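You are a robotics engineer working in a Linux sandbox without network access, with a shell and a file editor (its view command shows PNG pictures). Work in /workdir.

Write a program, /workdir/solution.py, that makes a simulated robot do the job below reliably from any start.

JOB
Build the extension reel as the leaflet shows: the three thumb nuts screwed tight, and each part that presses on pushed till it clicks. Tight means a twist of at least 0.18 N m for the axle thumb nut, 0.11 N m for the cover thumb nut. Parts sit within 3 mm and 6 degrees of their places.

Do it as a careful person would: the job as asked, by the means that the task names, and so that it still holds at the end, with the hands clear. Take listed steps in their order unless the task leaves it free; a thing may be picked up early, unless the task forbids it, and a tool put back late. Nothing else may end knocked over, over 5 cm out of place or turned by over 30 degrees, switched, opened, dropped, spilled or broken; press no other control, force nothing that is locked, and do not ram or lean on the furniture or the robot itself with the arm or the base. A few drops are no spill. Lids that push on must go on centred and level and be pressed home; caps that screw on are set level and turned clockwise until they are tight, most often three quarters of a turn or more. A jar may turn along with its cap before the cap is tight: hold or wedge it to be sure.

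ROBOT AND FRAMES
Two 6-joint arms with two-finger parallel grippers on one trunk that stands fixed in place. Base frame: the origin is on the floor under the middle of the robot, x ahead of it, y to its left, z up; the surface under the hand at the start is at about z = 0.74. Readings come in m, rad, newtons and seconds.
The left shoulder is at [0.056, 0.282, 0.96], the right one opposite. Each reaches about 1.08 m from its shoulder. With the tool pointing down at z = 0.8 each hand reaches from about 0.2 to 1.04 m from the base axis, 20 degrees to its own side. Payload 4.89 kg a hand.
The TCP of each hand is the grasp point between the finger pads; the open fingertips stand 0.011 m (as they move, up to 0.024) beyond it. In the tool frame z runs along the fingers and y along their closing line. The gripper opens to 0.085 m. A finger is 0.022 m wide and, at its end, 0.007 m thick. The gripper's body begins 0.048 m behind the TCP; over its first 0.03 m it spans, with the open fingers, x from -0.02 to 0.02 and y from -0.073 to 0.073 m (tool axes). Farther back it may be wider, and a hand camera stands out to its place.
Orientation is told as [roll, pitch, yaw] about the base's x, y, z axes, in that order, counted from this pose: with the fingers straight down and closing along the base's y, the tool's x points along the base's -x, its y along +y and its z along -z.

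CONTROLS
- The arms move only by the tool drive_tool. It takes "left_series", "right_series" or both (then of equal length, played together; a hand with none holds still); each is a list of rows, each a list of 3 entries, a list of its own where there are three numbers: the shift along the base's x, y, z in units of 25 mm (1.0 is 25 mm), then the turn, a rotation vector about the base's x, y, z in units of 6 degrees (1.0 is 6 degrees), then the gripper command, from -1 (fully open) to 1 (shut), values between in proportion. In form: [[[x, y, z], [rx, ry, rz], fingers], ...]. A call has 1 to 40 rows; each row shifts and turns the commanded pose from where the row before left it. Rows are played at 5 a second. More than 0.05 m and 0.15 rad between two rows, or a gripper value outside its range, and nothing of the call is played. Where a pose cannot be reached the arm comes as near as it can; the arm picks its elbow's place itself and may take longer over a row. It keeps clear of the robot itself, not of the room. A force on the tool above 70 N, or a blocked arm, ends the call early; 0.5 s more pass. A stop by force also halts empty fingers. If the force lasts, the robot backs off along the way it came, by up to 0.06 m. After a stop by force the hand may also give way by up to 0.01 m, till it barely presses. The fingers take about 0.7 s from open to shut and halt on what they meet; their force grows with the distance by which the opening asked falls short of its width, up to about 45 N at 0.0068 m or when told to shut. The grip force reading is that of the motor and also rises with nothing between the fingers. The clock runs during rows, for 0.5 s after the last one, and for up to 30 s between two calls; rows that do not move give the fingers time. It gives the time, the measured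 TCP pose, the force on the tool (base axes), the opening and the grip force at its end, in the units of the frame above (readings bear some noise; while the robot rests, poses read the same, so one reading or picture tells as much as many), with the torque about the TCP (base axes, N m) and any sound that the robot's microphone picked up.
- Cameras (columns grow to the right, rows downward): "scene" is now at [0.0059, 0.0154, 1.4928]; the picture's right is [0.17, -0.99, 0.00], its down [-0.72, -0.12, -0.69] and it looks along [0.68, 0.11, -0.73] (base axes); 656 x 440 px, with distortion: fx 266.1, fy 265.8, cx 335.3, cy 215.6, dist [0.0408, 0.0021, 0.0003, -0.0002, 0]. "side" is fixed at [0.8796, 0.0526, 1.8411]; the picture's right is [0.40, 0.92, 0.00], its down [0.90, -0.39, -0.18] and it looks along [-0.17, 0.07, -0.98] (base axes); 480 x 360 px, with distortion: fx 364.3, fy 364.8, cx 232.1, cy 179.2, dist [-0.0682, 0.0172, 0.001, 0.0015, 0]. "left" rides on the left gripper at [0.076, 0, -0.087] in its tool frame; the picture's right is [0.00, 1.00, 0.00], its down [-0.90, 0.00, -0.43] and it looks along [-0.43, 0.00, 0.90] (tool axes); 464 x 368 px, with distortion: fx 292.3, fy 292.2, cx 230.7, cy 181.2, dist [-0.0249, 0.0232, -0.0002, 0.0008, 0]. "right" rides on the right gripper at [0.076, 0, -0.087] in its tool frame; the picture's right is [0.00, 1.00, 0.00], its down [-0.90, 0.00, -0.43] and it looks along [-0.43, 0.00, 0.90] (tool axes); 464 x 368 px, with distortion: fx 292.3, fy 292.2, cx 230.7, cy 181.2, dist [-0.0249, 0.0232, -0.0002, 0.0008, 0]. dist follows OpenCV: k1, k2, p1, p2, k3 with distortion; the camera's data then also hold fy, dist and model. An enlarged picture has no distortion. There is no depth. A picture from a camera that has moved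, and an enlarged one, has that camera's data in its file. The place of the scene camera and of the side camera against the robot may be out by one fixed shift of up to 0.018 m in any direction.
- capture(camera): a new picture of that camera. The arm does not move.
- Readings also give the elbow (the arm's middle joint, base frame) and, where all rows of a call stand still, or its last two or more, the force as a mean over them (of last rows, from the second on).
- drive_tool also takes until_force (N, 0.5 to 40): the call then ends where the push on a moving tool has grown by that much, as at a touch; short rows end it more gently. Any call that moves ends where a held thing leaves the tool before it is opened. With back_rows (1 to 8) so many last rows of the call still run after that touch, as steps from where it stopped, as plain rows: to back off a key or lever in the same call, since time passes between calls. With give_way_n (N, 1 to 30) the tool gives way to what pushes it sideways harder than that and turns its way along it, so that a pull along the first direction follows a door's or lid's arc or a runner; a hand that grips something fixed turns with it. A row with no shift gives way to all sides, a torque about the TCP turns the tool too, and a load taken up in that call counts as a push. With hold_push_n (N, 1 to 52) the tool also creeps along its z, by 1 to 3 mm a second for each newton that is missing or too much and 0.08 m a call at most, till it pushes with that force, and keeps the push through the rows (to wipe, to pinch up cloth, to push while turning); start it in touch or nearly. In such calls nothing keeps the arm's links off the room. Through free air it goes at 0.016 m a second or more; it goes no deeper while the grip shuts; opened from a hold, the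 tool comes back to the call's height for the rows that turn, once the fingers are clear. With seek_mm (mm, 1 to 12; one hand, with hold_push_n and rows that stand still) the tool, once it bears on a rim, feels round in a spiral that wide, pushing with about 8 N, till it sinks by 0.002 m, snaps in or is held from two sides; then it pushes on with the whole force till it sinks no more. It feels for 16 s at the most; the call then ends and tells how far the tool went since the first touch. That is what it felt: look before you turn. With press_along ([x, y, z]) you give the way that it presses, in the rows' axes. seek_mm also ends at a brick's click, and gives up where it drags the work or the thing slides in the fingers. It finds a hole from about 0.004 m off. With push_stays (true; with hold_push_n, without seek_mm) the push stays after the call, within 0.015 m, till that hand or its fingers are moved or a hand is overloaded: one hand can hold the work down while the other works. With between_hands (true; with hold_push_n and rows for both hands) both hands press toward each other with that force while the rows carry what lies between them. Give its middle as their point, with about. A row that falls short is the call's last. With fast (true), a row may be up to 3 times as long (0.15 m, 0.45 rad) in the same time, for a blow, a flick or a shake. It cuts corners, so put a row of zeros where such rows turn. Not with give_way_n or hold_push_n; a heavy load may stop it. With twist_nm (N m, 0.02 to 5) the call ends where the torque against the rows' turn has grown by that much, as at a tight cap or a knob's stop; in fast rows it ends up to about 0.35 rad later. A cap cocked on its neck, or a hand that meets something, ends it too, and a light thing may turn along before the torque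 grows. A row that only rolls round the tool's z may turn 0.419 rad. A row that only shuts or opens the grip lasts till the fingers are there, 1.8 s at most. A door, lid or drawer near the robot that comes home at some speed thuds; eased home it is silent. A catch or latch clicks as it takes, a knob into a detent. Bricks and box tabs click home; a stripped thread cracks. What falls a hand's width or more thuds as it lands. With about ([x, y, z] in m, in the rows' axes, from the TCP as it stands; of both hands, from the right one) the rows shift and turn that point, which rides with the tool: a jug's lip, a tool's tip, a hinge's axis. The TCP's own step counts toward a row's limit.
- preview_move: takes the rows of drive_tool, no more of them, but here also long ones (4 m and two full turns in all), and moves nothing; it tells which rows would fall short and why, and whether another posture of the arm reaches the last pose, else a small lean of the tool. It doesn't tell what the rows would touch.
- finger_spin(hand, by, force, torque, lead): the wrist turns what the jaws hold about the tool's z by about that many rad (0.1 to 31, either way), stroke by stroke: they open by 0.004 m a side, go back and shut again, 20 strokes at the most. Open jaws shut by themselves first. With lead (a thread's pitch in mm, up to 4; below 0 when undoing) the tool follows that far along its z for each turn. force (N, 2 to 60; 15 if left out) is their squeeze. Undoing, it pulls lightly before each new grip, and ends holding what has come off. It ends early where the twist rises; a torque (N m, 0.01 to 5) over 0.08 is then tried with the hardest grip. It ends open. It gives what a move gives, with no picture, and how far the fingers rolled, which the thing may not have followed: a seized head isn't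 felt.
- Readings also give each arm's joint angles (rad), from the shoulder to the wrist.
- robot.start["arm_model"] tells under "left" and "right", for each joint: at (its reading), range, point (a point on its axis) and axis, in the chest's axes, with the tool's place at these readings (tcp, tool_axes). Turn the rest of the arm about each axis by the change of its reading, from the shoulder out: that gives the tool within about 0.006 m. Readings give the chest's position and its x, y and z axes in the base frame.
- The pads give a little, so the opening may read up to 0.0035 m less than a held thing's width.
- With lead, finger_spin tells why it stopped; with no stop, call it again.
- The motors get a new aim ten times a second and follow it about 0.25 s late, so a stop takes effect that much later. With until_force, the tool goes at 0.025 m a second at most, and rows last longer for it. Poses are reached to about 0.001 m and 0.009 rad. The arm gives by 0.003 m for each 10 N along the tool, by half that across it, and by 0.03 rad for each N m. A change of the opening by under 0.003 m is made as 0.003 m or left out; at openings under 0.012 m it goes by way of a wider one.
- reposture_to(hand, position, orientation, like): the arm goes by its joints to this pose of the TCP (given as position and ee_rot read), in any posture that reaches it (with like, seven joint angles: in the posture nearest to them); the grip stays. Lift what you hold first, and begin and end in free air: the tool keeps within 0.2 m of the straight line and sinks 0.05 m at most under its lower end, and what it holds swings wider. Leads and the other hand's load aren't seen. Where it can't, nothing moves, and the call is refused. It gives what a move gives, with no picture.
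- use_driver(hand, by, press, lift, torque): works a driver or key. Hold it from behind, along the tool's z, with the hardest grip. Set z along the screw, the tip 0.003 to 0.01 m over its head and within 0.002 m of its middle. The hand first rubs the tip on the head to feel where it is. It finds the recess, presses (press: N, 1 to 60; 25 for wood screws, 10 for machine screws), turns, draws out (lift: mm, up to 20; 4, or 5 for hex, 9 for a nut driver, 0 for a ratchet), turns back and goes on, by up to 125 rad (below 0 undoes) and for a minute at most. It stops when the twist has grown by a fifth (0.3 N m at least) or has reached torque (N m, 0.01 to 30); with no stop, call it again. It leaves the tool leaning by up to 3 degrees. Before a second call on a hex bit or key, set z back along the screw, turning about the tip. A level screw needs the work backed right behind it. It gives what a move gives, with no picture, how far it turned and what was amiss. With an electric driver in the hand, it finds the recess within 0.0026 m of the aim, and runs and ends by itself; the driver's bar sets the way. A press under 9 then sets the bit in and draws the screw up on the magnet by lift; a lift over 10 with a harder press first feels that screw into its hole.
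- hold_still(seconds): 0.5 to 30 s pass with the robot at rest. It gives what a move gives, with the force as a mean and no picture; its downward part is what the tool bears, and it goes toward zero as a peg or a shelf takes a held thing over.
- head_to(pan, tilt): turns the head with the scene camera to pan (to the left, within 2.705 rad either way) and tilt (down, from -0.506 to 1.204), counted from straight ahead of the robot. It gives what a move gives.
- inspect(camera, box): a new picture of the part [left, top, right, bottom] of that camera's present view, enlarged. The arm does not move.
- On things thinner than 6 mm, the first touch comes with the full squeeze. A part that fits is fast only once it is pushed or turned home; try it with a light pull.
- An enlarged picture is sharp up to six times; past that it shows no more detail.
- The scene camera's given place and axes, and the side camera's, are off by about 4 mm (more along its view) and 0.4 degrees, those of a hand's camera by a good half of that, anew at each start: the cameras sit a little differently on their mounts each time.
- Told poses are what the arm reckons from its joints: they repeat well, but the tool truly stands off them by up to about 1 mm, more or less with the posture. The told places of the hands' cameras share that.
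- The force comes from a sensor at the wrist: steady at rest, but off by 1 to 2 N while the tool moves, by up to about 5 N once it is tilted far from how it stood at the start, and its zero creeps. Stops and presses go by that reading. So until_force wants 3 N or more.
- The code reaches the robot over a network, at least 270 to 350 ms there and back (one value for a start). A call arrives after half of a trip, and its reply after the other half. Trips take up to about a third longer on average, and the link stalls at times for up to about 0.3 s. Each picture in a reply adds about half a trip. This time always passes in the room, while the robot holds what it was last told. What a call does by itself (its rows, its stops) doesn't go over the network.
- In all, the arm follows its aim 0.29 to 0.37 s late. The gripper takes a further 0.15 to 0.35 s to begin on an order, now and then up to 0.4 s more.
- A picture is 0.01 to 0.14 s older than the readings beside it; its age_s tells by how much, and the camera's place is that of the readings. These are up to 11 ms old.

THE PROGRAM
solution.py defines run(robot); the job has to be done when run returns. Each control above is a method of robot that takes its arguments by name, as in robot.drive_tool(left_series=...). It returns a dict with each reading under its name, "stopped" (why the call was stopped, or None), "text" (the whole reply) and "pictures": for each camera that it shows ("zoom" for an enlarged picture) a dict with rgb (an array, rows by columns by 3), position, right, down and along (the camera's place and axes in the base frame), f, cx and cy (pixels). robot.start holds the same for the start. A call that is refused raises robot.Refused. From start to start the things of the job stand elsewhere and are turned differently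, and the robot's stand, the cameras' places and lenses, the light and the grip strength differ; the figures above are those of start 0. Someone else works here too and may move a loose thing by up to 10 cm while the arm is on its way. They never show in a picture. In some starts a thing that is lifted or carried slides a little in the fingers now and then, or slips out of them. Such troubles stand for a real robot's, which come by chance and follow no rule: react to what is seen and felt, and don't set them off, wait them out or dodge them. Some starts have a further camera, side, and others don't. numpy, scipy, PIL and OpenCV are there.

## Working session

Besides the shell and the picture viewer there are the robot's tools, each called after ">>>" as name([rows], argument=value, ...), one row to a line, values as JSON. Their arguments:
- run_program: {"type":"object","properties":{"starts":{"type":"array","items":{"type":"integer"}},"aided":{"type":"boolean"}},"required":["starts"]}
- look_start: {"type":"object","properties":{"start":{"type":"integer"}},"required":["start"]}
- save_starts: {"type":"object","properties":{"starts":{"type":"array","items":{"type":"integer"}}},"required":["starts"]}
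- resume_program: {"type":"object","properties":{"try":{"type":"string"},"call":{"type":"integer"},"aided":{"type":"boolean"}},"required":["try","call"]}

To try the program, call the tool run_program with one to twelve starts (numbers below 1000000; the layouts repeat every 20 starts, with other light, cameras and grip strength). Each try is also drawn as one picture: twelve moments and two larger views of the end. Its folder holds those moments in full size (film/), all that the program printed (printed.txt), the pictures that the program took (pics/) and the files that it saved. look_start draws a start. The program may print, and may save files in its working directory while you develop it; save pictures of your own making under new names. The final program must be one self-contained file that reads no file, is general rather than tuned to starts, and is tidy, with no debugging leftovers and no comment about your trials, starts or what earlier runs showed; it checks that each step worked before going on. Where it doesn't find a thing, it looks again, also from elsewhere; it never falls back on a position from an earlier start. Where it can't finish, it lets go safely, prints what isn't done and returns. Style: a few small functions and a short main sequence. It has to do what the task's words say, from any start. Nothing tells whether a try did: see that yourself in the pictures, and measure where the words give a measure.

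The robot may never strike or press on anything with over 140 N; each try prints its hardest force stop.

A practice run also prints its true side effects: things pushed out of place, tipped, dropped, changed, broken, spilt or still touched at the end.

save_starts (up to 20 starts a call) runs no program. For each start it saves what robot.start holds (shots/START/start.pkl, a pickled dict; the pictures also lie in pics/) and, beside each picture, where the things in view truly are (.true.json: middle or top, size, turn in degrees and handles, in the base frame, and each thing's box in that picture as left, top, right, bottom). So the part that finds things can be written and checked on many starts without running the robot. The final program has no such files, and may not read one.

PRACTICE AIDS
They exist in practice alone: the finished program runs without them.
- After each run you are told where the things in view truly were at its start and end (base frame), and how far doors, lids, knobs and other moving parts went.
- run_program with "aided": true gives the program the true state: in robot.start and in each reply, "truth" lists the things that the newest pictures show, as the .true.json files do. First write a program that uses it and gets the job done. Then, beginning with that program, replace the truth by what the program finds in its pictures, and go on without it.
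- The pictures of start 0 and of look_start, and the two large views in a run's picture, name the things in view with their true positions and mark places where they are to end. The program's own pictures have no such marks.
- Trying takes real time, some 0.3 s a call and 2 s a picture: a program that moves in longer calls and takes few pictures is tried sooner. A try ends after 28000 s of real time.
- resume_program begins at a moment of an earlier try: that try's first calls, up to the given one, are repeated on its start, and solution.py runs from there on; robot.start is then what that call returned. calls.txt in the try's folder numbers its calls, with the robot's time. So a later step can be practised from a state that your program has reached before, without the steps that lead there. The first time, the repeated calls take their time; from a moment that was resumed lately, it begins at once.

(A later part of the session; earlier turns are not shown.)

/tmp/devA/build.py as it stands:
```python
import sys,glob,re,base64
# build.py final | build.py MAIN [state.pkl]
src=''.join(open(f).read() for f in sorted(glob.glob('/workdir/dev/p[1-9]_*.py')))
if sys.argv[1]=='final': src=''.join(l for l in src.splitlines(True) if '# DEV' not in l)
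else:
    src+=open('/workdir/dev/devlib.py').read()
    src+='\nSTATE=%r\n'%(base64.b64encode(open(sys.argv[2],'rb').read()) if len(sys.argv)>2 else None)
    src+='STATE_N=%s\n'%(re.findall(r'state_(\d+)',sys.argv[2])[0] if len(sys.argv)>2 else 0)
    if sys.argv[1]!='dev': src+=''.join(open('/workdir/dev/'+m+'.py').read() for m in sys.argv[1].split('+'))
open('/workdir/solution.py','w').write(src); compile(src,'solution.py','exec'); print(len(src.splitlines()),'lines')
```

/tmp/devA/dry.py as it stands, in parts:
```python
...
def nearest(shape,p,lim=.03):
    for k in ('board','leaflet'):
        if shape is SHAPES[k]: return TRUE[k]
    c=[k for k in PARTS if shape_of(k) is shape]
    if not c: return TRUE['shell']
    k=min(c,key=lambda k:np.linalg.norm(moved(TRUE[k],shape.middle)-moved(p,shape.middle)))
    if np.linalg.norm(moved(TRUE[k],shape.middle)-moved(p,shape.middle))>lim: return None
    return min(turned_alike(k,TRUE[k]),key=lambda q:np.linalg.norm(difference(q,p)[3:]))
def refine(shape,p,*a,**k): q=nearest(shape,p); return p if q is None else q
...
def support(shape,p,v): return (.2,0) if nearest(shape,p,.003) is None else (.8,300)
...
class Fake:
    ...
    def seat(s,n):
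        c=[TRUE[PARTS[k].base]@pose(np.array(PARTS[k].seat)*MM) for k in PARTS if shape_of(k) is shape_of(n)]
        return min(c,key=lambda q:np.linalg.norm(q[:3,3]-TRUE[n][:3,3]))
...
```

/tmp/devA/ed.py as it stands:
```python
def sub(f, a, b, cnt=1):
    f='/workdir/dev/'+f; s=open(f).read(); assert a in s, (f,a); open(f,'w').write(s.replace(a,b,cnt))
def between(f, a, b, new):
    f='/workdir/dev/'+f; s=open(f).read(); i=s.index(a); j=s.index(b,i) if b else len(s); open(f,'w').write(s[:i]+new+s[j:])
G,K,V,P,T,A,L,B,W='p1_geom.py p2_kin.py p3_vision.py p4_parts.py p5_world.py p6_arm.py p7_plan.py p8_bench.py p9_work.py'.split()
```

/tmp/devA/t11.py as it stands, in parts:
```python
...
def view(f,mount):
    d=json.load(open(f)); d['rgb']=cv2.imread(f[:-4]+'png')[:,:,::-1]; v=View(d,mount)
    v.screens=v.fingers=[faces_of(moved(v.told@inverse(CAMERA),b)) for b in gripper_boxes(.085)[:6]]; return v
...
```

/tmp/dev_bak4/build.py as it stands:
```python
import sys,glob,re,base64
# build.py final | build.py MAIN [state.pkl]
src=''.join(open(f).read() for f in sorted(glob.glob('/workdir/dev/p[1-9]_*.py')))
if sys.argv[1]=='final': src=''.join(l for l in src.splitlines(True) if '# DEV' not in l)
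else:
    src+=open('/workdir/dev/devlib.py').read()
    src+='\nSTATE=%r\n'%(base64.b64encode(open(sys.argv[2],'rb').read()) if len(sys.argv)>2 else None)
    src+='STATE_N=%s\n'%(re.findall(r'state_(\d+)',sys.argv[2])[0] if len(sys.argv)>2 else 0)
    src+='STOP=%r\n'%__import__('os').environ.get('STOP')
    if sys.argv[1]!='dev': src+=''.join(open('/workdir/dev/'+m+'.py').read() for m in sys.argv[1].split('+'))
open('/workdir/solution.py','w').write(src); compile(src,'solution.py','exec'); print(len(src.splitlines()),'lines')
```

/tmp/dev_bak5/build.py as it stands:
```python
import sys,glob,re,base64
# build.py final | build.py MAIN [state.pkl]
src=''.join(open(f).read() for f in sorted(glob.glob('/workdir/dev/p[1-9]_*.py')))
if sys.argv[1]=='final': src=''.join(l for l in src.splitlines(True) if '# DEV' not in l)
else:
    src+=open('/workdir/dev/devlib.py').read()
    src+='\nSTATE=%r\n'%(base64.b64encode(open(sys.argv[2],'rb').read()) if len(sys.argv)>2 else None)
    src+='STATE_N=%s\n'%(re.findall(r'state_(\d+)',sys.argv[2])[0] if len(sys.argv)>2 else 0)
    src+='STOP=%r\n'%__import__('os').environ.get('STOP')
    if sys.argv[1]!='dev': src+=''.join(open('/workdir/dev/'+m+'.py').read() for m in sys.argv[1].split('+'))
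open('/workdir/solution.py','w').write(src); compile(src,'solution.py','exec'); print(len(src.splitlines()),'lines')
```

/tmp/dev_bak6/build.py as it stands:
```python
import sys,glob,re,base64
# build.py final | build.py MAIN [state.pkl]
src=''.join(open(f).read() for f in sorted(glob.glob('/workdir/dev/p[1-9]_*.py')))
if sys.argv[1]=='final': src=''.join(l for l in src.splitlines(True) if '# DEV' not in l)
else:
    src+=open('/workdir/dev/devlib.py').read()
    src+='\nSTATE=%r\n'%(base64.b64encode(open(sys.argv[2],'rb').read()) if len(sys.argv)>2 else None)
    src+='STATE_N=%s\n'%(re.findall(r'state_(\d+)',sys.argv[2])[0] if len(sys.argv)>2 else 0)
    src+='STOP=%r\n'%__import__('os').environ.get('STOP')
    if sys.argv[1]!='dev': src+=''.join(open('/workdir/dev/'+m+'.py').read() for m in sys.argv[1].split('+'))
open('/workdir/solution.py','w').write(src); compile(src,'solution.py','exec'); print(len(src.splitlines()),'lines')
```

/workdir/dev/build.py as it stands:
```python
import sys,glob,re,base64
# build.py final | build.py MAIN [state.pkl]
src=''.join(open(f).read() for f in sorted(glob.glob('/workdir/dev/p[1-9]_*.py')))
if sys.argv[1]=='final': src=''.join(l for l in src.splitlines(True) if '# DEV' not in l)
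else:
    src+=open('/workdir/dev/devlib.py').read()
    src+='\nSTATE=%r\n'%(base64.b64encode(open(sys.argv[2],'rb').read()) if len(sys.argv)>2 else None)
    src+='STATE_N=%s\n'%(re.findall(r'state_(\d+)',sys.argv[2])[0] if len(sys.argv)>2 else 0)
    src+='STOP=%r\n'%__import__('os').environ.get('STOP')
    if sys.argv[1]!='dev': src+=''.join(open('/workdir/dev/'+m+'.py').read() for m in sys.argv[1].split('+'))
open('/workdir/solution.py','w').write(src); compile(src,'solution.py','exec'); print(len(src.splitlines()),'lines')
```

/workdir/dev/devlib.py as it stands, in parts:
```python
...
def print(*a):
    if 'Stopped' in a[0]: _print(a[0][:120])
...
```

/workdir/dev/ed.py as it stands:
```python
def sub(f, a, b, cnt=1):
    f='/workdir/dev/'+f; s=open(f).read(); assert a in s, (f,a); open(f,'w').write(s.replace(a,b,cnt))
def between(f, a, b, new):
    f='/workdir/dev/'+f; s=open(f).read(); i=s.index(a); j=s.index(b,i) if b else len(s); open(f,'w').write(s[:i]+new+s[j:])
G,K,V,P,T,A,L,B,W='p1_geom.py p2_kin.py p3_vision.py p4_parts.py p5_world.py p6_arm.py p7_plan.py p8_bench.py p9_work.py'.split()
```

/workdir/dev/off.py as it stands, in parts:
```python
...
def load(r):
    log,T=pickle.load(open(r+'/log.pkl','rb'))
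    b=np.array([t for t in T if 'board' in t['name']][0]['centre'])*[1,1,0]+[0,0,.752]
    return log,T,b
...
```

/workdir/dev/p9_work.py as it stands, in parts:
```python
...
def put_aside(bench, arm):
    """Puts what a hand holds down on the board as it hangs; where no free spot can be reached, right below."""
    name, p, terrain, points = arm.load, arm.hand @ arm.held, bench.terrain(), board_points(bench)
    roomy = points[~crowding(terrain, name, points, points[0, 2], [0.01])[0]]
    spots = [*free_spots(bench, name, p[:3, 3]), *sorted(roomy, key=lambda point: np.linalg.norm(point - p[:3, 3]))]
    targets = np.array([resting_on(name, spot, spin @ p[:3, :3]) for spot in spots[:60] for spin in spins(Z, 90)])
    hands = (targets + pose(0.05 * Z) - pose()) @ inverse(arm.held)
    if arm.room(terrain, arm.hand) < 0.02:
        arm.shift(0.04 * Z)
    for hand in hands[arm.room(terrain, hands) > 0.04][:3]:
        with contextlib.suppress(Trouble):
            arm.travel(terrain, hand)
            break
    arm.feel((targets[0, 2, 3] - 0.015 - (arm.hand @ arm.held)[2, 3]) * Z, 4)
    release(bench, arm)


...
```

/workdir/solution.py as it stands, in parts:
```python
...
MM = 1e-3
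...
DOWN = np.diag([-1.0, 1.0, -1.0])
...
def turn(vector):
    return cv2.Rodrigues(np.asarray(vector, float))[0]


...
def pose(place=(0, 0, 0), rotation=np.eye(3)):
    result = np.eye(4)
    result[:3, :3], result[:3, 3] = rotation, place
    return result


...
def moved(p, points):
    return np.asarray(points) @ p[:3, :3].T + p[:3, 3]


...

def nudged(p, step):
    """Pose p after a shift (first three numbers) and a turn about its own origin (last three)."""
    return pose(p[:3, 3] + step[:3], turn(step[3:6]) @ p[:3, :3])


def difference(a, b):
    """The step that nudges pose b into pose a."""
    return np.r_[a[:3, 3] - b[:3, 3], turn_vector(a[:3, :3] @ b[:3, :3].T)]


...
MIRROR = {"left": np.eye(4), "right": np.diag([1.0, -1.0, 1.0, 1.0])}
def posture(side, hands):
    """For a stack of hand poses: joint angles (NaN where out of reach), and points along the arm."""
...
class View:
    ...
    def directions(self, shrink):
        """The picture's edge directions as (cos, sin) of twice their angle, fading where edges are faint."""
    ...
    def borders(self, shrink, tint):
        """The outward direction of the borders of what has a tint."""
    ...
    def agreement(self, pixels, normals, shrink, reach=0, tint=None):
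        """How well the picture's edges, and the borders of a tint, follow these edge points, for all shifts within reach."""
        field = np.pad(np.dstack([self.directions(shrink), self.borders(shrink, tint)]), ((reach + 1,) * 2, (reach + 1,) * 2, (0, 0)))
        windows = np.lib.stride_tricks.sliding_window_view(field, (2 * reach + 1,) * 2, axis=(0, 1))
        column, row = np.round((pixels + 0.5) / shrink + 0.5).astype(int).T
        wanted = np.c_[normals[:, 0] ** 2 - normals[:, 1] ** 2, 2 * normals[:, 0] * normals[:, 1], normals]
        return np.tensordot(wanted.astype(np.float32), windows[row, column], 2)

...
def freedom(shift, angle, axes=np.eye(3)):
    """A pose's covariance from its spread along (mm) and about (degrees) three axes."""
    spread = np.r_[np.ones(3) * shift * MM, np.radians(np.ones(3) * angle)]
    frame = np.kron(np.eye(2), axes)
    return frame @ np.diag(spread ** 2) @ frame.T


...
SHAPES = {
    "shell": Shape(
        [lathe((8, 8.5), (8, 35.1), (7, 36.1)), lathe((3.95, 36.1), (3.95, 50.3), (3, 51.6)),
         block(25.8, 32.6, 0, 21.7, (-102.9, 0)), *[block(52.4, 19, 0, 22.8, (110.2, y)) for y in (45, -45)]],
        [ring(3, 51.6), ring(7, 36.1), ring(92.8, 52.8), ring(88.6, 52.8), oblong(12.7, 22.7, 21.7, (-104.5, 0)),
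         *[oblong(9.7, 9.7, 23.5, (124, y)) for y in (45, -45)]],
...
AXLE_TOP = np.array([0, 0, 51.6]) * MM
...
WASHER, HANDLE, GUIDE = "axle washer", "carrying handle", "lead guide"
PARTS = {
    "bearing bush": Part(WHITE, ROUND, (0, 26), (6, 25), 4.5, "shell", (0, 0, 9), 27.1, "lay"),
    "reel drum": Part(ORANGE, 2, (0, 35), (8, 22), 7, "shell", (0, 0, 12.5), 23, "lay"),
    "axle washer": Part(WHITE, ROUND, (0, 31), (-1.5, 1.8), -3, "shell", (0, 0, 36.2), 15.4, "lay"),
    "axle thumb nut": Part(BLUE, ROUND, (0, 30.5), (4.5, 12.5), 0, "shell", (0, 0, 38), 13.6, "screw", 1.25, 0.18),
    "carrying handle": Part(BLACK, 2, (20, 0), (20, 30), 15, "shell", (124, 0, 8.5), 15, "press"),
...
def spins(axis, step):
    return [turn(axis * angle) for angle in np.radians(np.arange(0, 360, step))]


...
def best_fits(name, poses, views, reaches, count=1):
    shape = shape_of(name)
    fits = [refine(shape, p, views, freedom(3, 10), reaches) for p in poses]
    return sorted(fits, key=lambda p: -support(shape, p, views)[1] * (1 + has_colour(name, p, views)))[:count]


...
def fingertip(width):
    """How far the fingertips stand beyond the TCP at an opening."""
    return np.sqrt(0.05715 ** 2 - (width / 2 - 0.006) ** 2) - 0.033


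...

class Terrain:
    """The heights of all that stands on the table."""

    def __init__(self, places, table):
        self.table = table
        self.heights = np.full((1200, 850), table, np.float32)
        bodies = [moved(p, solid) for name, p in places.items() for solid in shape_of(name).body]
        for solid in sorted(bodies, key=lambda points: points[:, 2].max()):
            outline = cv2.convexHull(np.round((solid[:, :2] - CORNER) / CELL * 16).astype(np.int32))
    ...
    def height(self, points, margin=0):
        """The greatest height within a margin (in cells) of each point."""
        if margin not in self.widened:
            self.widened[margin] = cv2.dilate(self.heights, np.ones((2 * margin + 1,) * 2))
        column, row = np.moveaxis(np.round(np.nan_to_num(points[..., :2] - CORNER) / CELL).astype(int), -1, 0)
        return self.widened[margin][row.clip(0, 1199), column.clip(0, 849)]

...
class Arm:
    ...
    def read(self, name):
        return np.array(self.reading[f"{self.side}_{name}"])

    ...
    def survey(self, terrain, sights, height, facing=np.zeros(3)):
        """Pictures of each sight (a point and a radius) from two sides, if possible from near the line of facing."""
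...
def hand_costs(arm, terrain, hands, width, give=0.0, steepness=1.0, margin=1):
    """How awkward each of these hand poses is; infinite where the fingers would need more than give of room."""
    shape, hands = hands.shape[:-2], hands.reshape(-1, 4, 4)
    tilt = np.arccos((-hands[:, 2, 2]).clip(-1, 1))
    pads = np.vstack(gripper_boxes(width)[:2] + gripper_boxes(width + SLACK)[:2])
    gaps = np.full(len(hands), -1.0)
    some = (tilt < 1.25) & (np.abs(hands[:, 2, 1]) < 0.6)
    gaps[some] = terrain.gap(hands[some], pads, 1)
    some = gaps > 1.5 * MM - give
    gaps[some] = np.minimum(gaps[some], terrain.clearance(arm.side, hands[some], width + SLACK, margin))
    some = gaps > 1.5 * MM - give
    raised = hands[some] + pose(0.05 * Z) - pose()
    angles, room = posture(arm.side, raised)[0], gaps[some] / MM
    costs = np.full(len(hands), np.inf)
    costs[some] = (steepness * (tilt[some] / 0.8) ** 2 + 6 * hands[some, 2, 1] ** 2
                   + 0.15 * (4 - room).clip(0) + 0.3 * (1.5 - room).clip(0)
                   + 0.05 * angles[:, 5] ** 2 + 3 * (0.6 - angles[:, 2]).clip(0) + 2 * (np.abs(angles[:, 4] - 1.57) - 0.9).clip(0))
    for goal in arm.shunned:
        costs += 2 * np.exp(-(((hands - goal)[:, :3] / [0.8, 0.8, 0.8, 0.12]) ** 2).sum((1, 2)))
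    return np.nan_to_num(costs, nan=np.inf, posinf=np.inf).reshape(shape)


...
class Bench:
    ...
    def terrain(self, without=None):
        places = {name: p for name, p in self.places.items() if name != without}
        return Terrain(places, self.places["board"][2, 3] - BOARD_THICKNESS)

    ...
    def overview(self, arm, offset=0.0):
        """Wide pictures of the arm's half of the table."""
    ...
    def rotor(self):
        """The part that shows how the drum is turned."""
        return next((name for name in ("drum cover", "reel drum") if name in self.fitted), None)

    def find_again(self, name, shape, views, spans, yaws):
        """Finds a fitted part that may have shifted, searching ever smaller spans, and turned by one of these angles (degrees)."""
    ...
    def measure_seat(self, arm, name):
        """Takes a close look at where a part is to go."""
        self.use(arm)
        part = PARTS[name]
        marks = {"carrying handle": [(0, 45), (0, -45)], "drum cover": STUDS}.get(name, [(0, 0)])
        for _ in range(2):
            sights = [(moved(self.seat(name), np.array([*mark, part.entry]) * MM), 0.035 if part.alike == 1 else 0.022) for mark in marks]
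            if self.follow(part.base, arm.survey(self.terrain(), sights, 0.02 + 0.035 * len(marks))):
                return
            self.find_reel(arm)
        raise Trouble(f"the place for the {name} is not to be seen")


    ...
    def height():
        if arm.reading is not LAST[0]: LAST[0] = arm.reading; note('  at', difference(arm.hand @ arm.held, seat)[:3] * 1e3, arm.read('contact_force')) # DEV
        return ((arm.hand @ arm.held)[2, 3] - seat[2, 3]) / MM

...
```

```bash
cd /workdir/dev; python3 - <<'E'
import pickle
for k in (23,22,25,28):
    a,b,L=pickle.load(open('/tmp/dry_%d.pkl'%k,'rb'))
    print(k); print('\n'.join(l[:120] for l in (L[:12] if k==23 else L[-12:])))
E
```

```text
23
PLAN bearing bush right seat seat
PLAN reel drum right seat seat
PLAN axle washer left seat seat
BAD slip axle washer [0.037, 0.19, 0.0] 0
TROUBLE the left arm was left the tool
TROUBLE the axle washer can be neither gripped nor pushed where it lies
PLAN axle washer right seat seat
PLAN axle thumb nut left seat seat
TROUBLE the fingers met something on their way to the axle thumb nut
PLAN axle thumb nut right seat seat
TROUBLE the fingers met something on their way to the axle thumb nut
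PLAN axle thumb nut left seat seat
22
PLAN reel drum left seat seat
BAD slip reel drum [0.006, 0.048, 0.053] 0
TROUBLE the left arm was left the tool
PLAN reel drum left seat seat
PLAN axle washer left seat seat
BAD slip axle washer [0.031, 0.303, 0.0] 0
TROUBLE the left arm was left the tool
TROUBLE the axle washer can be neither gripped nor pushed where it lies
PLAN axle washer left seat seat
PLAN axle thumb nut left seat seat
PLAN carrying handle right seat seat
FAILED all attempts at this step came to nothing
25
TROUBLE the fingers met something on their way to the bearing bush
PLAN bearing bush left stand stand
TROUBLE the fingers met something on their way to the bearing bush
PLAN bearing bush right stand stand
TROUBLE the fingers met something on their way to the bearing bush
PLAN bearing bush left stand stand
TROUBLE the fingers met something on their way to the bearing bush
PLAN bearing bush right stand stand
TROUBLE the fingers met something on their way to the bearing bush
PLAN bearing bush left stand stand
TROUBLE the fingers met something on their way to the bearing bush
FAILED all attempts at this step came to nothing
28
PLAN axle thumb nut left stand stand
PLAN axle thumb nut left seat seat
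BAD slip axle thumb nut [-0.074, 0.266, 0.015] 90
TROUBLE the left arm was left the tool
PLAN axle thumb nut left stand stand
BAD slip axle thumb nut [-0.092, 0.369, 0.0] 0
TROUBLE the left arm was left the tool
PLAN axle thumb nut left seat seat
PLAN carrying handle right lay lay
BAD slip carrying handle [-0.057, -0.076, 0.01] 90
TROUBLE the right arm was left the tool
FAILED all attempts at this step came to nothing
```

```bash
cd /workdir/dev; python3 - <<'E'
from ed import *
sub('dry.py',"    if not c: return TRUE['shell']","    if not c: return p if len(shape.solids)==1 else TRUE['shell']")
E
export OMP_NUM_THREADS=1; time python3 dry.py slip "[22,23,27,28]" 2>&1 | cut -c1-330; python3 build.py final; cd ..; grep -n "note(\|keep(\|VAL\|LAST\|# DEV\|pickle\|open(" solution.py; python3 - <<'E'
import ast,re
src=open('/workdir/solution.py').read(); t=ast.parse(src)
names=[n.name for n in ast.walk(t) if isinstance(n,(ast.FunctionDef,ast.ClassDef))]
names+=[x.id for n in t.body if isinstance(n,ast.Assign) for tt in n.targets for x in ast.walk(tt) if isinstance(x,ast.Name)]
names+=[a.asname or a.name for n in t.body if isinstance(n,(ast.Import,ast.ImportFrom)) for a in n.names]
print('unused globals',[n for n in set(names) if len(re.findall(r'\b'+n+r'\b',src))<2])
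for f in ast.walk(t):
    if isinstance(f,ast.FunctionDef):
        st={x.id for x in ast.walk(f) if isinstance(x,ast.Name) and isinstance(x.ctx,ast.Store)}|{a.arg for a in f.args.args}
        ld={x.id for x in ast.walk(f) if isinstance(x,ast.Name) and isinstance(x.ctx,ast.Load)}
        if st-ld-{'_','self'}: print(f.name,st-ld-{'_'})
print(max(map(len,src.splitlines())), sum(len(l)>130 for l in src.splitlines()))
E
```

```text
22: 608 calls 4 plans 36s BAD slip reel drum [0.006, 0.048, 0.053] 0 | BAD slip axle washer [0.031, 0.303, 0.0] 0 | TROUBLE the axle washer is not where it was | FAILED all attempts at this step came to nothing
23: 591 calls 3 plans 35s BAD slip axle washer [0.037, 0.19, 0.0] 0 | TROUBLE the axle washer is not where it was | FAILED all attempts at this step came to nothing
27: 528 calls 3 plans 63s BAD slip axle washer [0.043, 0.144, -0.0] 0 | FAILED all attempts at this step came to nothing
28: 751 calls 12 plans 59s BAD slip axle thumb nut [-0.115, 0.366, 0.014] 180 | BAD slip axle thumb nut [-0.1, 0.325, 0.015] 90 | BAD slip axle thumb nut [-0.074, 0.266, 0.015] 90 | BAD slip axle thumb nut [-0.092, 0.369, 0.0] 0 | BAD slip carrying handle [-0.057, -0.076, 0.01] 90 | FAILED all attempts at this step came to nothi
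1857 lines
unused globals ['run']
158 20
real	1m38.380s
user	2m47.163s
sys	0m15.366s
```

```bash
cd /workdir/dev; grep -l "PUSH" ../runs/*/notes.txt; for f in $(grep -l "PUSH" ../runs/*/notes.txt | tail -2); do echo $f; head -c 1800 $f | cut -c1-160; grep -c "" $f; grep "PUSH\|END\|KEPT" $f | cut -c1-140; done; grep -l "slipped\|left the tool" ../runs/0[12]*/notes.txt | head -20
```

```text
../runs/026_start68/notes.txt
../runs/026_start68/notes.txt
240 565s follow shell [-0.14 -0.31  0.17] 0.34 (0.70 213.55)
244 575s measure axle washer left [ 0.74 12.48  8.78] tilt 63.84 (0.47 131.96)
244 575s TROUBLE the axle washer is not where it was
256 600s identify axle washer [0.78 0.24 0.75] tilt 0.00 (0.91 168.43) True 0.98
260 611s corner [-0.52  1.57  0.03] (0.89 437.08)
264 620s measure axle washer left [ 0.04 -0.05  0.32] tilt 0.00 (0.93 501.84)
264 620s PUSH axle washer left [753.18 225.3  775.87] [108.96  78.25  -0.  ] -144.32
   [270 drive_tool] left joints allow a turn about the tool's z of: [0.524, -5.411] | stopped in row 9 (left hand): the force on the tool changed by as much as 
271 647s   pushed [0.2  0.86 0.03] [-0.5  0.3  0.5]
276 660s corner [-0.42  0.21 -0.26] (0.56 197.02)
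280 668s measure axle washer left [-0.82 -1.85  0.07] tilt 0.00 (0.94 511.56)
280 668s PUSH axle washer left [864.09 300.23 775.95] [ 8.52  7.88 -0.  ] -137.25
   [283 drive_tool] left joints allow a turn about the tool's z of: [0.524, -5.411] | stopped in row 10 (left hand): the force on the tool changed by as much as
284 680s   pushed [-0.7  -0.03 -0.45] [-0.3 -0.1  0.7]
289 691s follow shell [0.17 0.02 0.1 ] -0.20 (0.72 225.67)
293 702s measure axle washer left [-0.91 -1.29 -0.36] tilt 0.00 (0.95 594.22)
293 702s PLAN axle washer left seat seat 2.64 lean 0.00 pick 0.00 tips [ 7.5  0.  -1.5]
295 707s pregrasp [0.12 0.34 0.  ] (0.92 362.55)
298 714s grip axle washer 31.00 31.90 50.2 [-0.2  0.2  0.3]
301 722s hold [-0.4  -0.56 -0.24] [-0.04  0.07 -0.02] (0.86 285.25) 31.90
   [303 drive_tool] left joints allow a turn about the tool's z of: [2.967, -3.142] | stopped
28
264 620s PUSH axle washer left [753.18 225.3  775.87] [108.96  78.25  -0.  ] -144.32
280 668s PUSH axle washer left [864.09 300.23 775.95] [ 8.52  7.88 -0.  ] -137.25
305 730s KEPT axle washer in
312 744s END 13 real 226.76
../runs/016_start46/notes.txt
../runs/016_start48/notes.txt
../runs/016_start50/notes.txt
../runs/017_start62/notes.txt
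../runs/017_start68/notes.txt
../runs/027_start84/notes.txt
../runs/027_start90/notes.txt
../runs/027_start97/notes.txt
../runs/027_start98/notes.txt
../runs/027_start99/notes.txt
../runs/029_start106/notes.txt
../runs/029_start111/notes.txt
../runs/029_start114/notes.txt
../runs/029_start115/notes.txt
```

```bash
cd /workdir/dev; head -5 ../runs/026_start68/calls.txt; ls ../runs/017_start68/state_*; ls -d ../runs/02[0-6]*; grep -n "left the tool" ../runs/017_start68/notes.txt | cut -c1-120; python3 - <<'E'
import pickle,glob
for f in sorted(glob.glob('/workdir/runs/02[0-6]*68/state_*.pkl')): print(f)
E
grep -n "^23[0-9] " ../runs/026_start68/calls.txt
```

```text
1 3.1 s drive_tool
2 5.2 s drive_tool
3 6.7 s head_to
4 7.0 s inspect
5 12.2 s drive_tool
../runs/017_start68/state_123.pkl
../runs/017_start68/state_146.pkl
../runs/017_start68/state_152.pkl
../runs/017_start68/state_174.pkl
../runs/017_start68/state_180.pkl
../runs/020_start68
../runs/021_start68
../runs/022_start68
../runs/023_start68
../runs/024_start68
../runs/025_start68
../runs/026_start68
67:   [194 drive_tool] left joints allow a turn about the tool's z of: [2.967, -2.967] | stopped in row 4 (left hand): t
75:   [221 drive_tool] left joints allow a turn about the tool's z of: [2.967, -2.967] | heard: thud | stopped in row 7 
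76:221 533s TROUBLE the left arm was stopped in row 7 (left hand): the held thing left the tool; the commanded pose is n
/workdir/runs/026_start68/state_305.pkl
230:230 547.1 s drive_tool
231:231 547.5 s inspect
232:232 553.2 s drive_tool
233:233 553.6 s inspect
234:234 554.1 s capture
235:235 554.6 s capture
236:236 555.2 s capture
237:237 558.1 s drive_tool
238:238 558.5 s inspect
239:239 564.6 s drive_tool
```

```bash
cd /workdir/dev; STOP="fitting the axle thumb nut" python3 build.py dev ../runs/017_start68/state_180.pkl; sed -i 's/^STATE_N=180/STATE_N=233/' ../solution.py
```

```text
1964 lines
```

>>> resume_program(try="017_start68", call=233)

```text
start 68: the program ran to its end; ended at 1108 s after 171 calls; force stops 0; side effects: none; picture: runs/030_start68/film.png
truly, at the start (base frame, m): bearing bush middle [0.63, 0.269, 0.765], turned -150.0 degrees; reel drum middle [0.793, 0.15, 0.781], turned -90.0 degrees; axle washer middle [0.783, 0.287, 0.761], turned -90.0 degrees; drum cover middle [0.788, -0.295, 0.763], turned -90.0 degrees; axle thumb nut middle [0.61, 0.337, 0.754], turned -169.0 degrees; lead guide middle [0.801, 0.356, 0.746], turned 48.0 degrees; cover thumb nut middle [0.603, -0.266, 0.764], turned 102.0 degrees; cover thumb nut middle [0.861, -0.492, 0.75], turned -179.0 degrees; thermal cutout middle [0.676, -0.501, 0.748], turned -47.0 degrees; reset button middle [0.888, -0.41, 0.758], turned 105.0 degrees; socket module middle [0.645, 0.14, 0.766], turned -170.0 degrees; crank grip middle [0.717, -0.502, 0.75], turned -162.0 degrees; carrying handle middle [0.616, -0.362, 0.762], turned -141.0 degrees; reel shell middle [0.753, -0.07, 0.778], turned -90.0 degrees; reel parts board middle [0.748, -0.07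, 0.755], turned -90.0 degrees
truly, at the end (base frame, m): bearing bush middle [0.742, -0.07, 0.774], turned -169.0 degrees; reel drum middle [0.742, -0.07, 0.793], turned -91.0 degrees; axle washer middle [0.742, -0.07, 0.789], turned 164.0 degrees; drum cover middle [0.788, -0.295, 0.763], turned -90.0 degrees; axle thumb nut middle [0.742, -0.07, 0.797], turned 73.0 degrees; lead guide middle [0.801, 0.356, 0.746], turned 48.0 degrees; cover thumb nut middle [0.603, -0.266, 0.764], turned 102.0 degrees; cover thumb nut middle [0.861, -0.492, 0.75], turned -179.0 degrees; thermal cutout middle [0.676, -0.501, 0.748], turned -47.0 degrees; reset button middle [0.888, -0.41, 0.758], turned 105.0 degrees; socket module middle [0.645, 0.14, 0.766], turned -170.0 degrees; crank grip middle [0.717, -0.502, 0.75], turned -162.0 degrees; carrying handle middle [0.616, -0.362, 0.762], turned -141.0 degrees
Stopped, as asked to stop. Not done: fitting the carrying handle, fitting the lead guide, turning the drum straight for
```

```bash
cd /workdir/dev; grep "PUSH\|TROUBLE\|grip axle\|at \[" ../runs/030_start68/notes.txt | cut -c1-150; for f in p[1-9]_*.py; do awk -v f=$f 'length>128 && !/# DEV/ {print f":"NR": "$0}' $f; done
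```

```text
244 575s TROUBLE the axle washer is not where it was
268 629s PUSH axle washer left [753.13 225.15 775.66] [109.05  78.26  -0.  ] -144.34
288 681s PUSH axle washer left [865.26 296.65 775.89] [ 8.99  9.74 -0.  ] -132.71
309 736s grip axle washer 31.00 31.90 50.3 [-0.1  0.7  0. ]
317 754s   at [ 0.29 -0.3   0.61] [-0.6  0.8  1.2]
334 789s grip axle thumb nut 30.50 29.90 50.0 [ 1.2 -0.8  0.7]
354 837s grip axle thumb nut 30.50 30.40 49.8 [-0.3  0.7 -0.4]
360 850s   at [-0.43  0.35  7.83] [-0.4  0.6  0.5]
p3_vision.py:67:             self.slopes[shrink, tint] = -2.0 * np.dstack(np.gradient(cv2.GaussianBlur(small, (0, 0), 0.8))[::-1]).astype(np.float32)
p3_vision.py:72:         field = np.pad(np.dstack([self.directions(shrink), self.borders(shrink, tint)]), ((reach + 1,) * 2, (reach + 1,) * 2, (0, 0)))
p3_vision.py:165:             total += view.agreement(pixels, normals, shrink, reach, shape.tint)[cells[:, 1] + reach, cells[:, 0] + reach] - 0.2 * len(pixels)
p4_parts.py:129:         return [[yaw @ turn(X * lean) @ face for yaw in spins(Z, 5)] for face in spins(Y, 90)[:3] for lean in (0, 0.15, -0.15, 0.35, -0.35)]
p4_parts.py:164:     p = best_fits(name, [p @ pose(shape.middle - flip @ shape.middle, flip) for flip in flips], views, (2, 1.2, 0.7, 0.4, 0.25))[0]
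p4_parts.py:177:     tries += [guess(shape, p[:3, :3] @ np.array(group), moved(p, shape.middle), views, 0.012, 0.008) for p in tries for group in groups]
p5_world.py:16:     fingers = [(22, 7, tip - 38, tip, half + 3.5), (16, 7, tip - 38, tip - 6, half + 10), (28, 32, tip - 58, tip - 38, half + 14)]
p6_arm.py:183:         options = options[(self.room(terrain, options) > 0.018) & np.isfinite(posture(self.side, options + pose(5 * MM * away) - pose())[0][:, 0])]
p7_plan.py:49:             ways.append((width * MM, pose(rotation=turn(Z * quarter * np.pi / 2)) @ hands @ pose(-Z * fingertip(width * MM)), costs))
p7_plan.py:112:                    + 0.05 * angles[:, 5] ** 2 + 3 * (0.6 - angles[:, 2]).clip(0) + 2 * (np.abs(angles[:, 4] - 1.57) - 0.9).clip(0))
p8_bench.py:75:         shell = refine(shape, shell, views, freedom((5, 5, 0.02), (0.02, 0.02, 2)), (2, 1.4, 1, 0.7, 0.5, 0.3, 0.3), calibrate=True)
p8_bench.py:83:         stances = [pose(moved(shell, AXLE_TOP) + fingertip(0) * Z, turn(Z * yaw) @ DOWN) @ pose(3.5 * MM * Y) for yaw in (0, 1, -1)]
p8_bench.py:168:         views = [view for arm in sorted(self.arms, key=lambda arm: arm is not self.active) for view in self.overview(arm, offset)]
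p8_bench.py:189:         views = arm.survey(self.terrain(), [(middle, shape.radius + 0.012)], 0.045 + 0.8 * shape.radius, p[:3, 0] * (name == GUIDE))
p8_bench.py:254:         """Finds a fitted part that may have shifted, searching ever smaller spans, and turned by one of these angles (degrees)."""
p8_bench.py:270:         self.find_again("shell", SHAPES["closed shell" if self.rotor() == "drum cover" else "shell"], views, (0.12, 0.05, 0.02, 0.008), np.arange(-40, 41, 2))
p8_bench.py:282:             sights = [(moved(self.seat(name), np.array([*mark, part.entry]) * MM), 0.035 if part.alike == 1 else 0.022) for mark in marks]
p9_work.py:57:             suits = (turned[:, 1, 3] * side > 0) & (turned[:, 1, 0] * side > 0.5) & (turned[:, 0, 2] > 0.9) & (turned[:, 1, 2] * side < 0.01)
p9_work.py:60:                 moves += [Move(total, arm, width, grip, start, target) for total, grip in zip(totals, turned[suits]) if np.isfinite(total)]
p9_work.py:88:     points = np.vstack([moved(bench.places["board"], np.mgrid[-0.138:0.14:0.023, -0.388:0.39:0.0243, :1].reshape(3, -1).T), corners])
p9_work.py:127:             if terrain.height(hands[0][:3, 3]) > start[2] - 2 * MM and terrain.clearance(arm.side, hands, 0, 0).min() > -1.5 * MM:
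p9_work.py:208:         p = max([p, *tries], key=lambda q: support(shape, q, views)[1] - np.abs(difference(q, before)) @ np.repeat([2 / MM, 50], 3))
p9_work.py:398:         cost = 0.2 * abs(angles[5] * MIRROR[arm.side][1, 1] - roll) + 3 * max(0.6 - angles[2], 0) + 100 * max(3 * MM - room, 0) + 8 * lean
```

```bash
cd /workdir/dev; cp -r /workdir/dev /tmp/dev_bak7; python3 - <<'E'
from ed import *
sub(V,'''            self.slopes[shrink, tint] = -2.0 * np.dstack(np.gradient(cv2.GaussianBlur(small, (0, 0), 0.8))[::-1]).astype(np.float32)
''','''            down, right = np.gradient(cv2.GaussianBlur(small, (0, 0), 0.8))
            self.slopes[shrink, tint] = -2.0 * np.dstack([right, down]).astype(np.float32)
''')
sub(V,'''        field = np.pad(np.dstack([self.directions(shrink), self.borders(shrink, tint)]), ((reach + 1,) * 2, (reach + 1,) * 2, (0, 0)))
''','''        field = np.dstack([self.directions(shrink), self.borders(shrink, tint)])
        field = np.pad(field, ((reach + 1,) * 2, (reach + 1,) * 2, (0, 0)))
''')
sub(V,'''            total += view.agreement(pixels, normals, shrink, reach, shape.tint)[cells[:, 1] + reach, cells[:, 0] + reach] - 0.2 * len(pixels)
''','''            votes = view.agreement(pixels, normals, shrink, reach, shape.tint)
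            total += votes[cells[:, 1] + reach, cells[:, 0] + reach] - 0.2 * len(pixels)
''')
sub(P,'''for yaw in spins(Z, 5)] for face in spins(Y, 90)[:3] for lean in (0, 0.15''','''for yaw in spins(Z, 5)]
                for face in spins(Y, 90)[:3] for lean in (0, 0.15''')
sub(P,'''    p = best_fits(name, [p @ pose(shape.middle - flip @ shape.middle, flip) for flip in flips], views, (2, 1.2, 0.7, 0.4, 0.25))[0]
''','''    tries = [p @ pose(shape.middle - flip @ shape.middle, flip) for flip in flips]
    p = best_fits(name, tries, views, (2, 1.2, 0.7, 0.4, 0.25))[0]
''')
sub(P,'''views, 0.012, 0.008) for p in tries for group in groups]''','''views, 0.012, 0.008)
              for p in tries for group in groups]''')
sub(T,'''(16, 7, tip - 38, tip - 6, half + 10), (28''','''(16, 7, tip - 38, tip - 6, half + 10),
               (28''')
sub(A,'''        options = options[(self.room(terrain, options) > 0.018) & np.isfinite(posture(self.side, options + pose(5 * MM * away) - pose())[0][:, 0])]
''','''        within = np.isfinite(posture(self.side, all_shifted(options, 5 * MM * away))[0][:, 0])
        options = options[within & (self.room(terrain, options) > 0.018)]
''')
sub(G,'''def nudged(p, step):''','''def all_shifted(poses, by):
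    return poses + pose(by) - pose()


def nudged(p, step):''')
sub(L,'''    raised = hands[some] + pose(0.05 * Z) - pose()
    angles, room = posture(arm.side, raised)[0], gaps[some] / MM
''','''    angles, room = posture(arm.side, all_shifted(hands[some], 0.05 * Z))[0], gaps[some] / MM
''')
sub(W,'''(targets + pose(0.05 * Z) - pose()) @''','''all_shifted(targets, 0.05 * Z) @''')
sub(L,'''            ways.append((width * MM, pose(rotation=turn(Z * quarter * np.pi / 2)) @ hands @ pose(-Z * fingertip(width * MM)), costs))
''','''            hands = pose(rotation=turn(Z * quarter * np.pi / 2)) @ hands @ pose(-Z * fingertip(width * MM))
            ways.append((width * MM, hands, costs))
''')
sub(L,'''(0.6 - angles[:, 2]).clip(0) + 2 * (np.abs''','''(0.6 - angles[:, 2]).clip(0)
                   + 2 * (np.abs''')
sub(B,'''        shell = refine(shape, shell, views, freedom((5, 5, 0.02), (0.02, 0.02, 2)), (2, 1.4, 1, 0.7, 0.5, 0.3, 0.3), calibrate=True)
''','''        level = freedom((5, 5, 0.02), (0.02, 0.02, 2))
        shell = refine(shape, shell, views, level, (2, 1.4, 1, 0.7, 0.5, 0.3, 0.3), calibrate=True)
''')
sub(B,'''        stances = [pose(moved(shell, AXLE_TOP) + fingertip(0) * Z, turn(Z * yaw) @ DOWN) @ pose(3.5 * MM * Y) for yaw in (0, 1, -1)]
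''','''        place = moved(shell, AXLE_TOP) + fingertip(0) * Z
        stances = [pose(place, turn(Z * yaw) @ DOWN) @ pose(3.5 * MM * Y) for yaw in (0, 1, -1)]
''')
sub(B,'''        views = [view for arm in sorted(self.arms, key=lambda arm: arm is not self.active) for view in self.overview(arm, offset)]
''','''        arms = sorted(self.arms, key=lambda arm: arm is not self.active)
        views = [view for arm in arms for view in self.overview(arm, offset)]
''')
sub(B,'''        views = arm.survey(self.terrain(), [(middle, shape.radius + 0.012)], 0.045 + 0.8 * shape.radius, p[:3, 0] * (name == GUIDE))
''','''        facing = p[:3, 0] * (name == GUIDE)
        views = arm.survey(self.terrain(), [(middle, shape.radius + 0.012)], 0.045 + 0.8 * shape.radius, facing)
''')
sub(B,'''"""Finds a fitted part that may have shifted, searching ever smaller spans, and turned by one of these angles (degrees)."""''','''"""Finds a fitted part that may have shifted (within ever smaller spans) and turned by one of the yaws (degrees)."""''')
sub(B,'''        self.find_again("shell", SHAPES["closed shell" if self.rotor() == "drum cover" else "shell"], views, (0.12''','''        outside = SHAPES["closed shell" if self.rotor() == "drum cover" else "shell"]
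        self.find_again("shell", outside, views, (0.12''')
sub(B,'''            sights = [(moved(self.seat(name), np.array([*mark, part.entry]) * MM), 0.035 if part.alike == 1 else 0.022) for mark in marks]
''','''            sights = [(moved(self.seat(name), np.array([*mark, part.entry]) * MM), radius) for mark in marks]
''')
sub(B,'''        part = PARTS[name]
        marks = {"carrying handle": [''','''        part = PARTS[name]
        radius = 0.035 if part.alike == 1 else 0.022
        marks = {HANDLE: [''')
sub(W,'''            suits = (turned[:, 1, 3] * side > 0) & (turned[:, 1, 0] * side > 0.5) & (turned[:, 0, 2] > 0.9) & (turned[:, 1, 2] * side < 0.01)
''','''            suits = (turned[:, 1, 3] * side > 0) & (turned[:, 1, 0] * side > 0.5)
            suits &= (turned[:, 0, 2] > 0.9) & (turned[:, 1, 2] * side < 0.01)
''')
sub(W,'''start, target) for total, grip in zip(totals''','''start, target)
                          for total, grip in zip(totals''')
sub(W,'''    points = np.vstack([moved(bench.places["board"], np.mgrid[-0.138:0.14:0.023, -0.388:0.39:0.0243, :1].reshape(3, -1).T), corners])
''','''    grid = np.mgrid[-0.138:0.14:0.023, -0.388:0.39:0.0243, :1].reshape(3, -1).T
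    points = np.vstack([moved(bench.places["board"], grid), corners])
''')
sub(W,'''            if terrain.height(hands[0][:3, 3]) > start[2] - 2 * MM and terrain''','''            footing = terrain.height(hands[0][:3, 3]) > start[2] - 2 * MM
            if footing and terrain''')
sub(W,'''        p = max([p, *tries], key=lambda q: support(shape, q, views)[1] - np.abs(difference(q, before)) @ np.repeat([2 / MM, 50], 3))
''','''        doubt = np.repeat([2 / MM, 50], 3)
        p = max([p, *tries], key=lambda q: support(shape, q, views)[1] - np.abs(difference(q, before)) @ doubt)
''')
sub(W,'''        cost = 0.2 * abs(angles[5] * MIRROR[arm.side][1, 1] - roll) + 3 * max(0.6 - angles[2], 0) + 100 * max(3 * MM - room, 0) + 8 * lean
''','''        cost = 0.2 * abs(angles[5] * MIRROR[arm.side][1, 1] - roll) + 3 * max(0.6 - angles[2], 0)
        cost += 100 * max(3 * MM - room, 0) + 8 * lean
''')
sub(T,'''class Terrain:''','''class Terrain:''')
E
export OMP_NUM_THREADS=1; python3 t21.py | tail -12; python3 dry.py real "[3,10]"; python3 build.py final; cd ..; awk 'length>128' solution.py | wc -l; cat -s solution.py | wc -l; python3 - <<'E'
import re
s=open('/workdir/solution.py').read()
print(len(re.findall(r'\n\n\n\n',s)), [m.start() for m in re.finditer(r'[^\n]\n\n(def|class|@|# ---)',s)][:20])
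for m in re.finditer(r'([^\n]*)\n\n(def|class|@|# ---)([^\n]*)',s):
    if m.group(1).strip(): print(repr(m.group(0)[:140]))
E
tail -52 solution.py
```

```text
shift [-0.   -0.   -0.06]
shift [ 0.   -0.    0.05]
2.1093122959136963
[[-0.01  0.09  1.    0.49]
 [ 0.03 -1.    0.09 -0.28]
 [ 1.    0.03  0.    0.76]
 [ 0.    0.    0.    1.  ]] 89.79639092446644 (np.float64(0.5653040290162002), np.float64(243.41861267089843))
(np.float64(0.600439703501415), np.float64(228.53728637695315))
[[ 0.01  0.09  1.    0.49]
 [ 0.03 -1.    0.09 -0.28]
 [ 1.    0.03 -0.01  0.77]
 [ 0.    0.    0.    1.  ]] (np.float64(0.5587848264779618), np.float64(236.91365661621094))
3: 672 calls 16 plans 41s 
10: 793 calls 23 plans 56s 
1882 lines
0
1770
0 [435, 2084, 9554, 29563, 55026, 88705]
'    return pin_down(name, best_fits(name, tries, views, (2, 1.2, 0.7, 0.4))[0], views)\n\n# --------------------------------------------------'
    return True


def free_hands(bench):
    for arm in sorted(bench.arms, key=holds) if bench.places else ():
        let_go(bench, arm)


def persist(bench, step, *arguments):
    """Repeats a step till it reports success; after a mishap it lets go, and after every third it looks all over."""
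    count, shaken = 0, False
    for arm in bench.arms:
        arm.shunned = []
    for _ in range(20):
        try:
            if shaken:
                free_hands(bench)
                if count % 3 == 0 and step is not set_up:
                    bench.find_reel(bench.active)
                    bench.take_stock(0.0)
            shaken = False
            if step(bench, *arguments):
                return
        except bench.mishaps as trouble:
            print(f"Trying again, as {trouble}.")
            count, shaken = count + 1, True
            for arm in bench.arms:
                arm.shunned += [arm.goal] * (arm is bench.active and (arm.load is None or holds(arm)))
            if count == 9:
                break
    raise Hopeless("all attempts at this step came to nothing")


def run(robot):
    bench = Bench(robot)
    steps = {"finding the parts": (set_up,)}
    for name in PARTS:
        if name in ("drum cover", "thermal cutout"):
            steps[f"turning the drum straight for the {name}"] = (align_drum,)
        steps[f"fitting the {name}"] = (fit, name)
    steps["turning the drum straight"] = (align_drum,)
    try:
        for label, step in list(steps.items()):
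            persist(bench, *step)
            del steps[label]
    except Hopeless as reason:
        print(f"Stopped, as {reason}. Not done: {', '.join(steps)}.")
    else:
        print("The reel is built.")
    with contextlib.suppress(*bench.mishaps):
        free_hands(bench)
        bench.use(None)
```

```bash
cd /workdir/dev; sed -i '1s/^$/\n/' p5_world.py; python3 build.py final; cd ..; md5sum solution.py; cp solution.py /tmp/final_v1.py
```

```text
1883 lines
45c49de0bd1f8fd1d18b93fcc5faf4ae  solution.py
```

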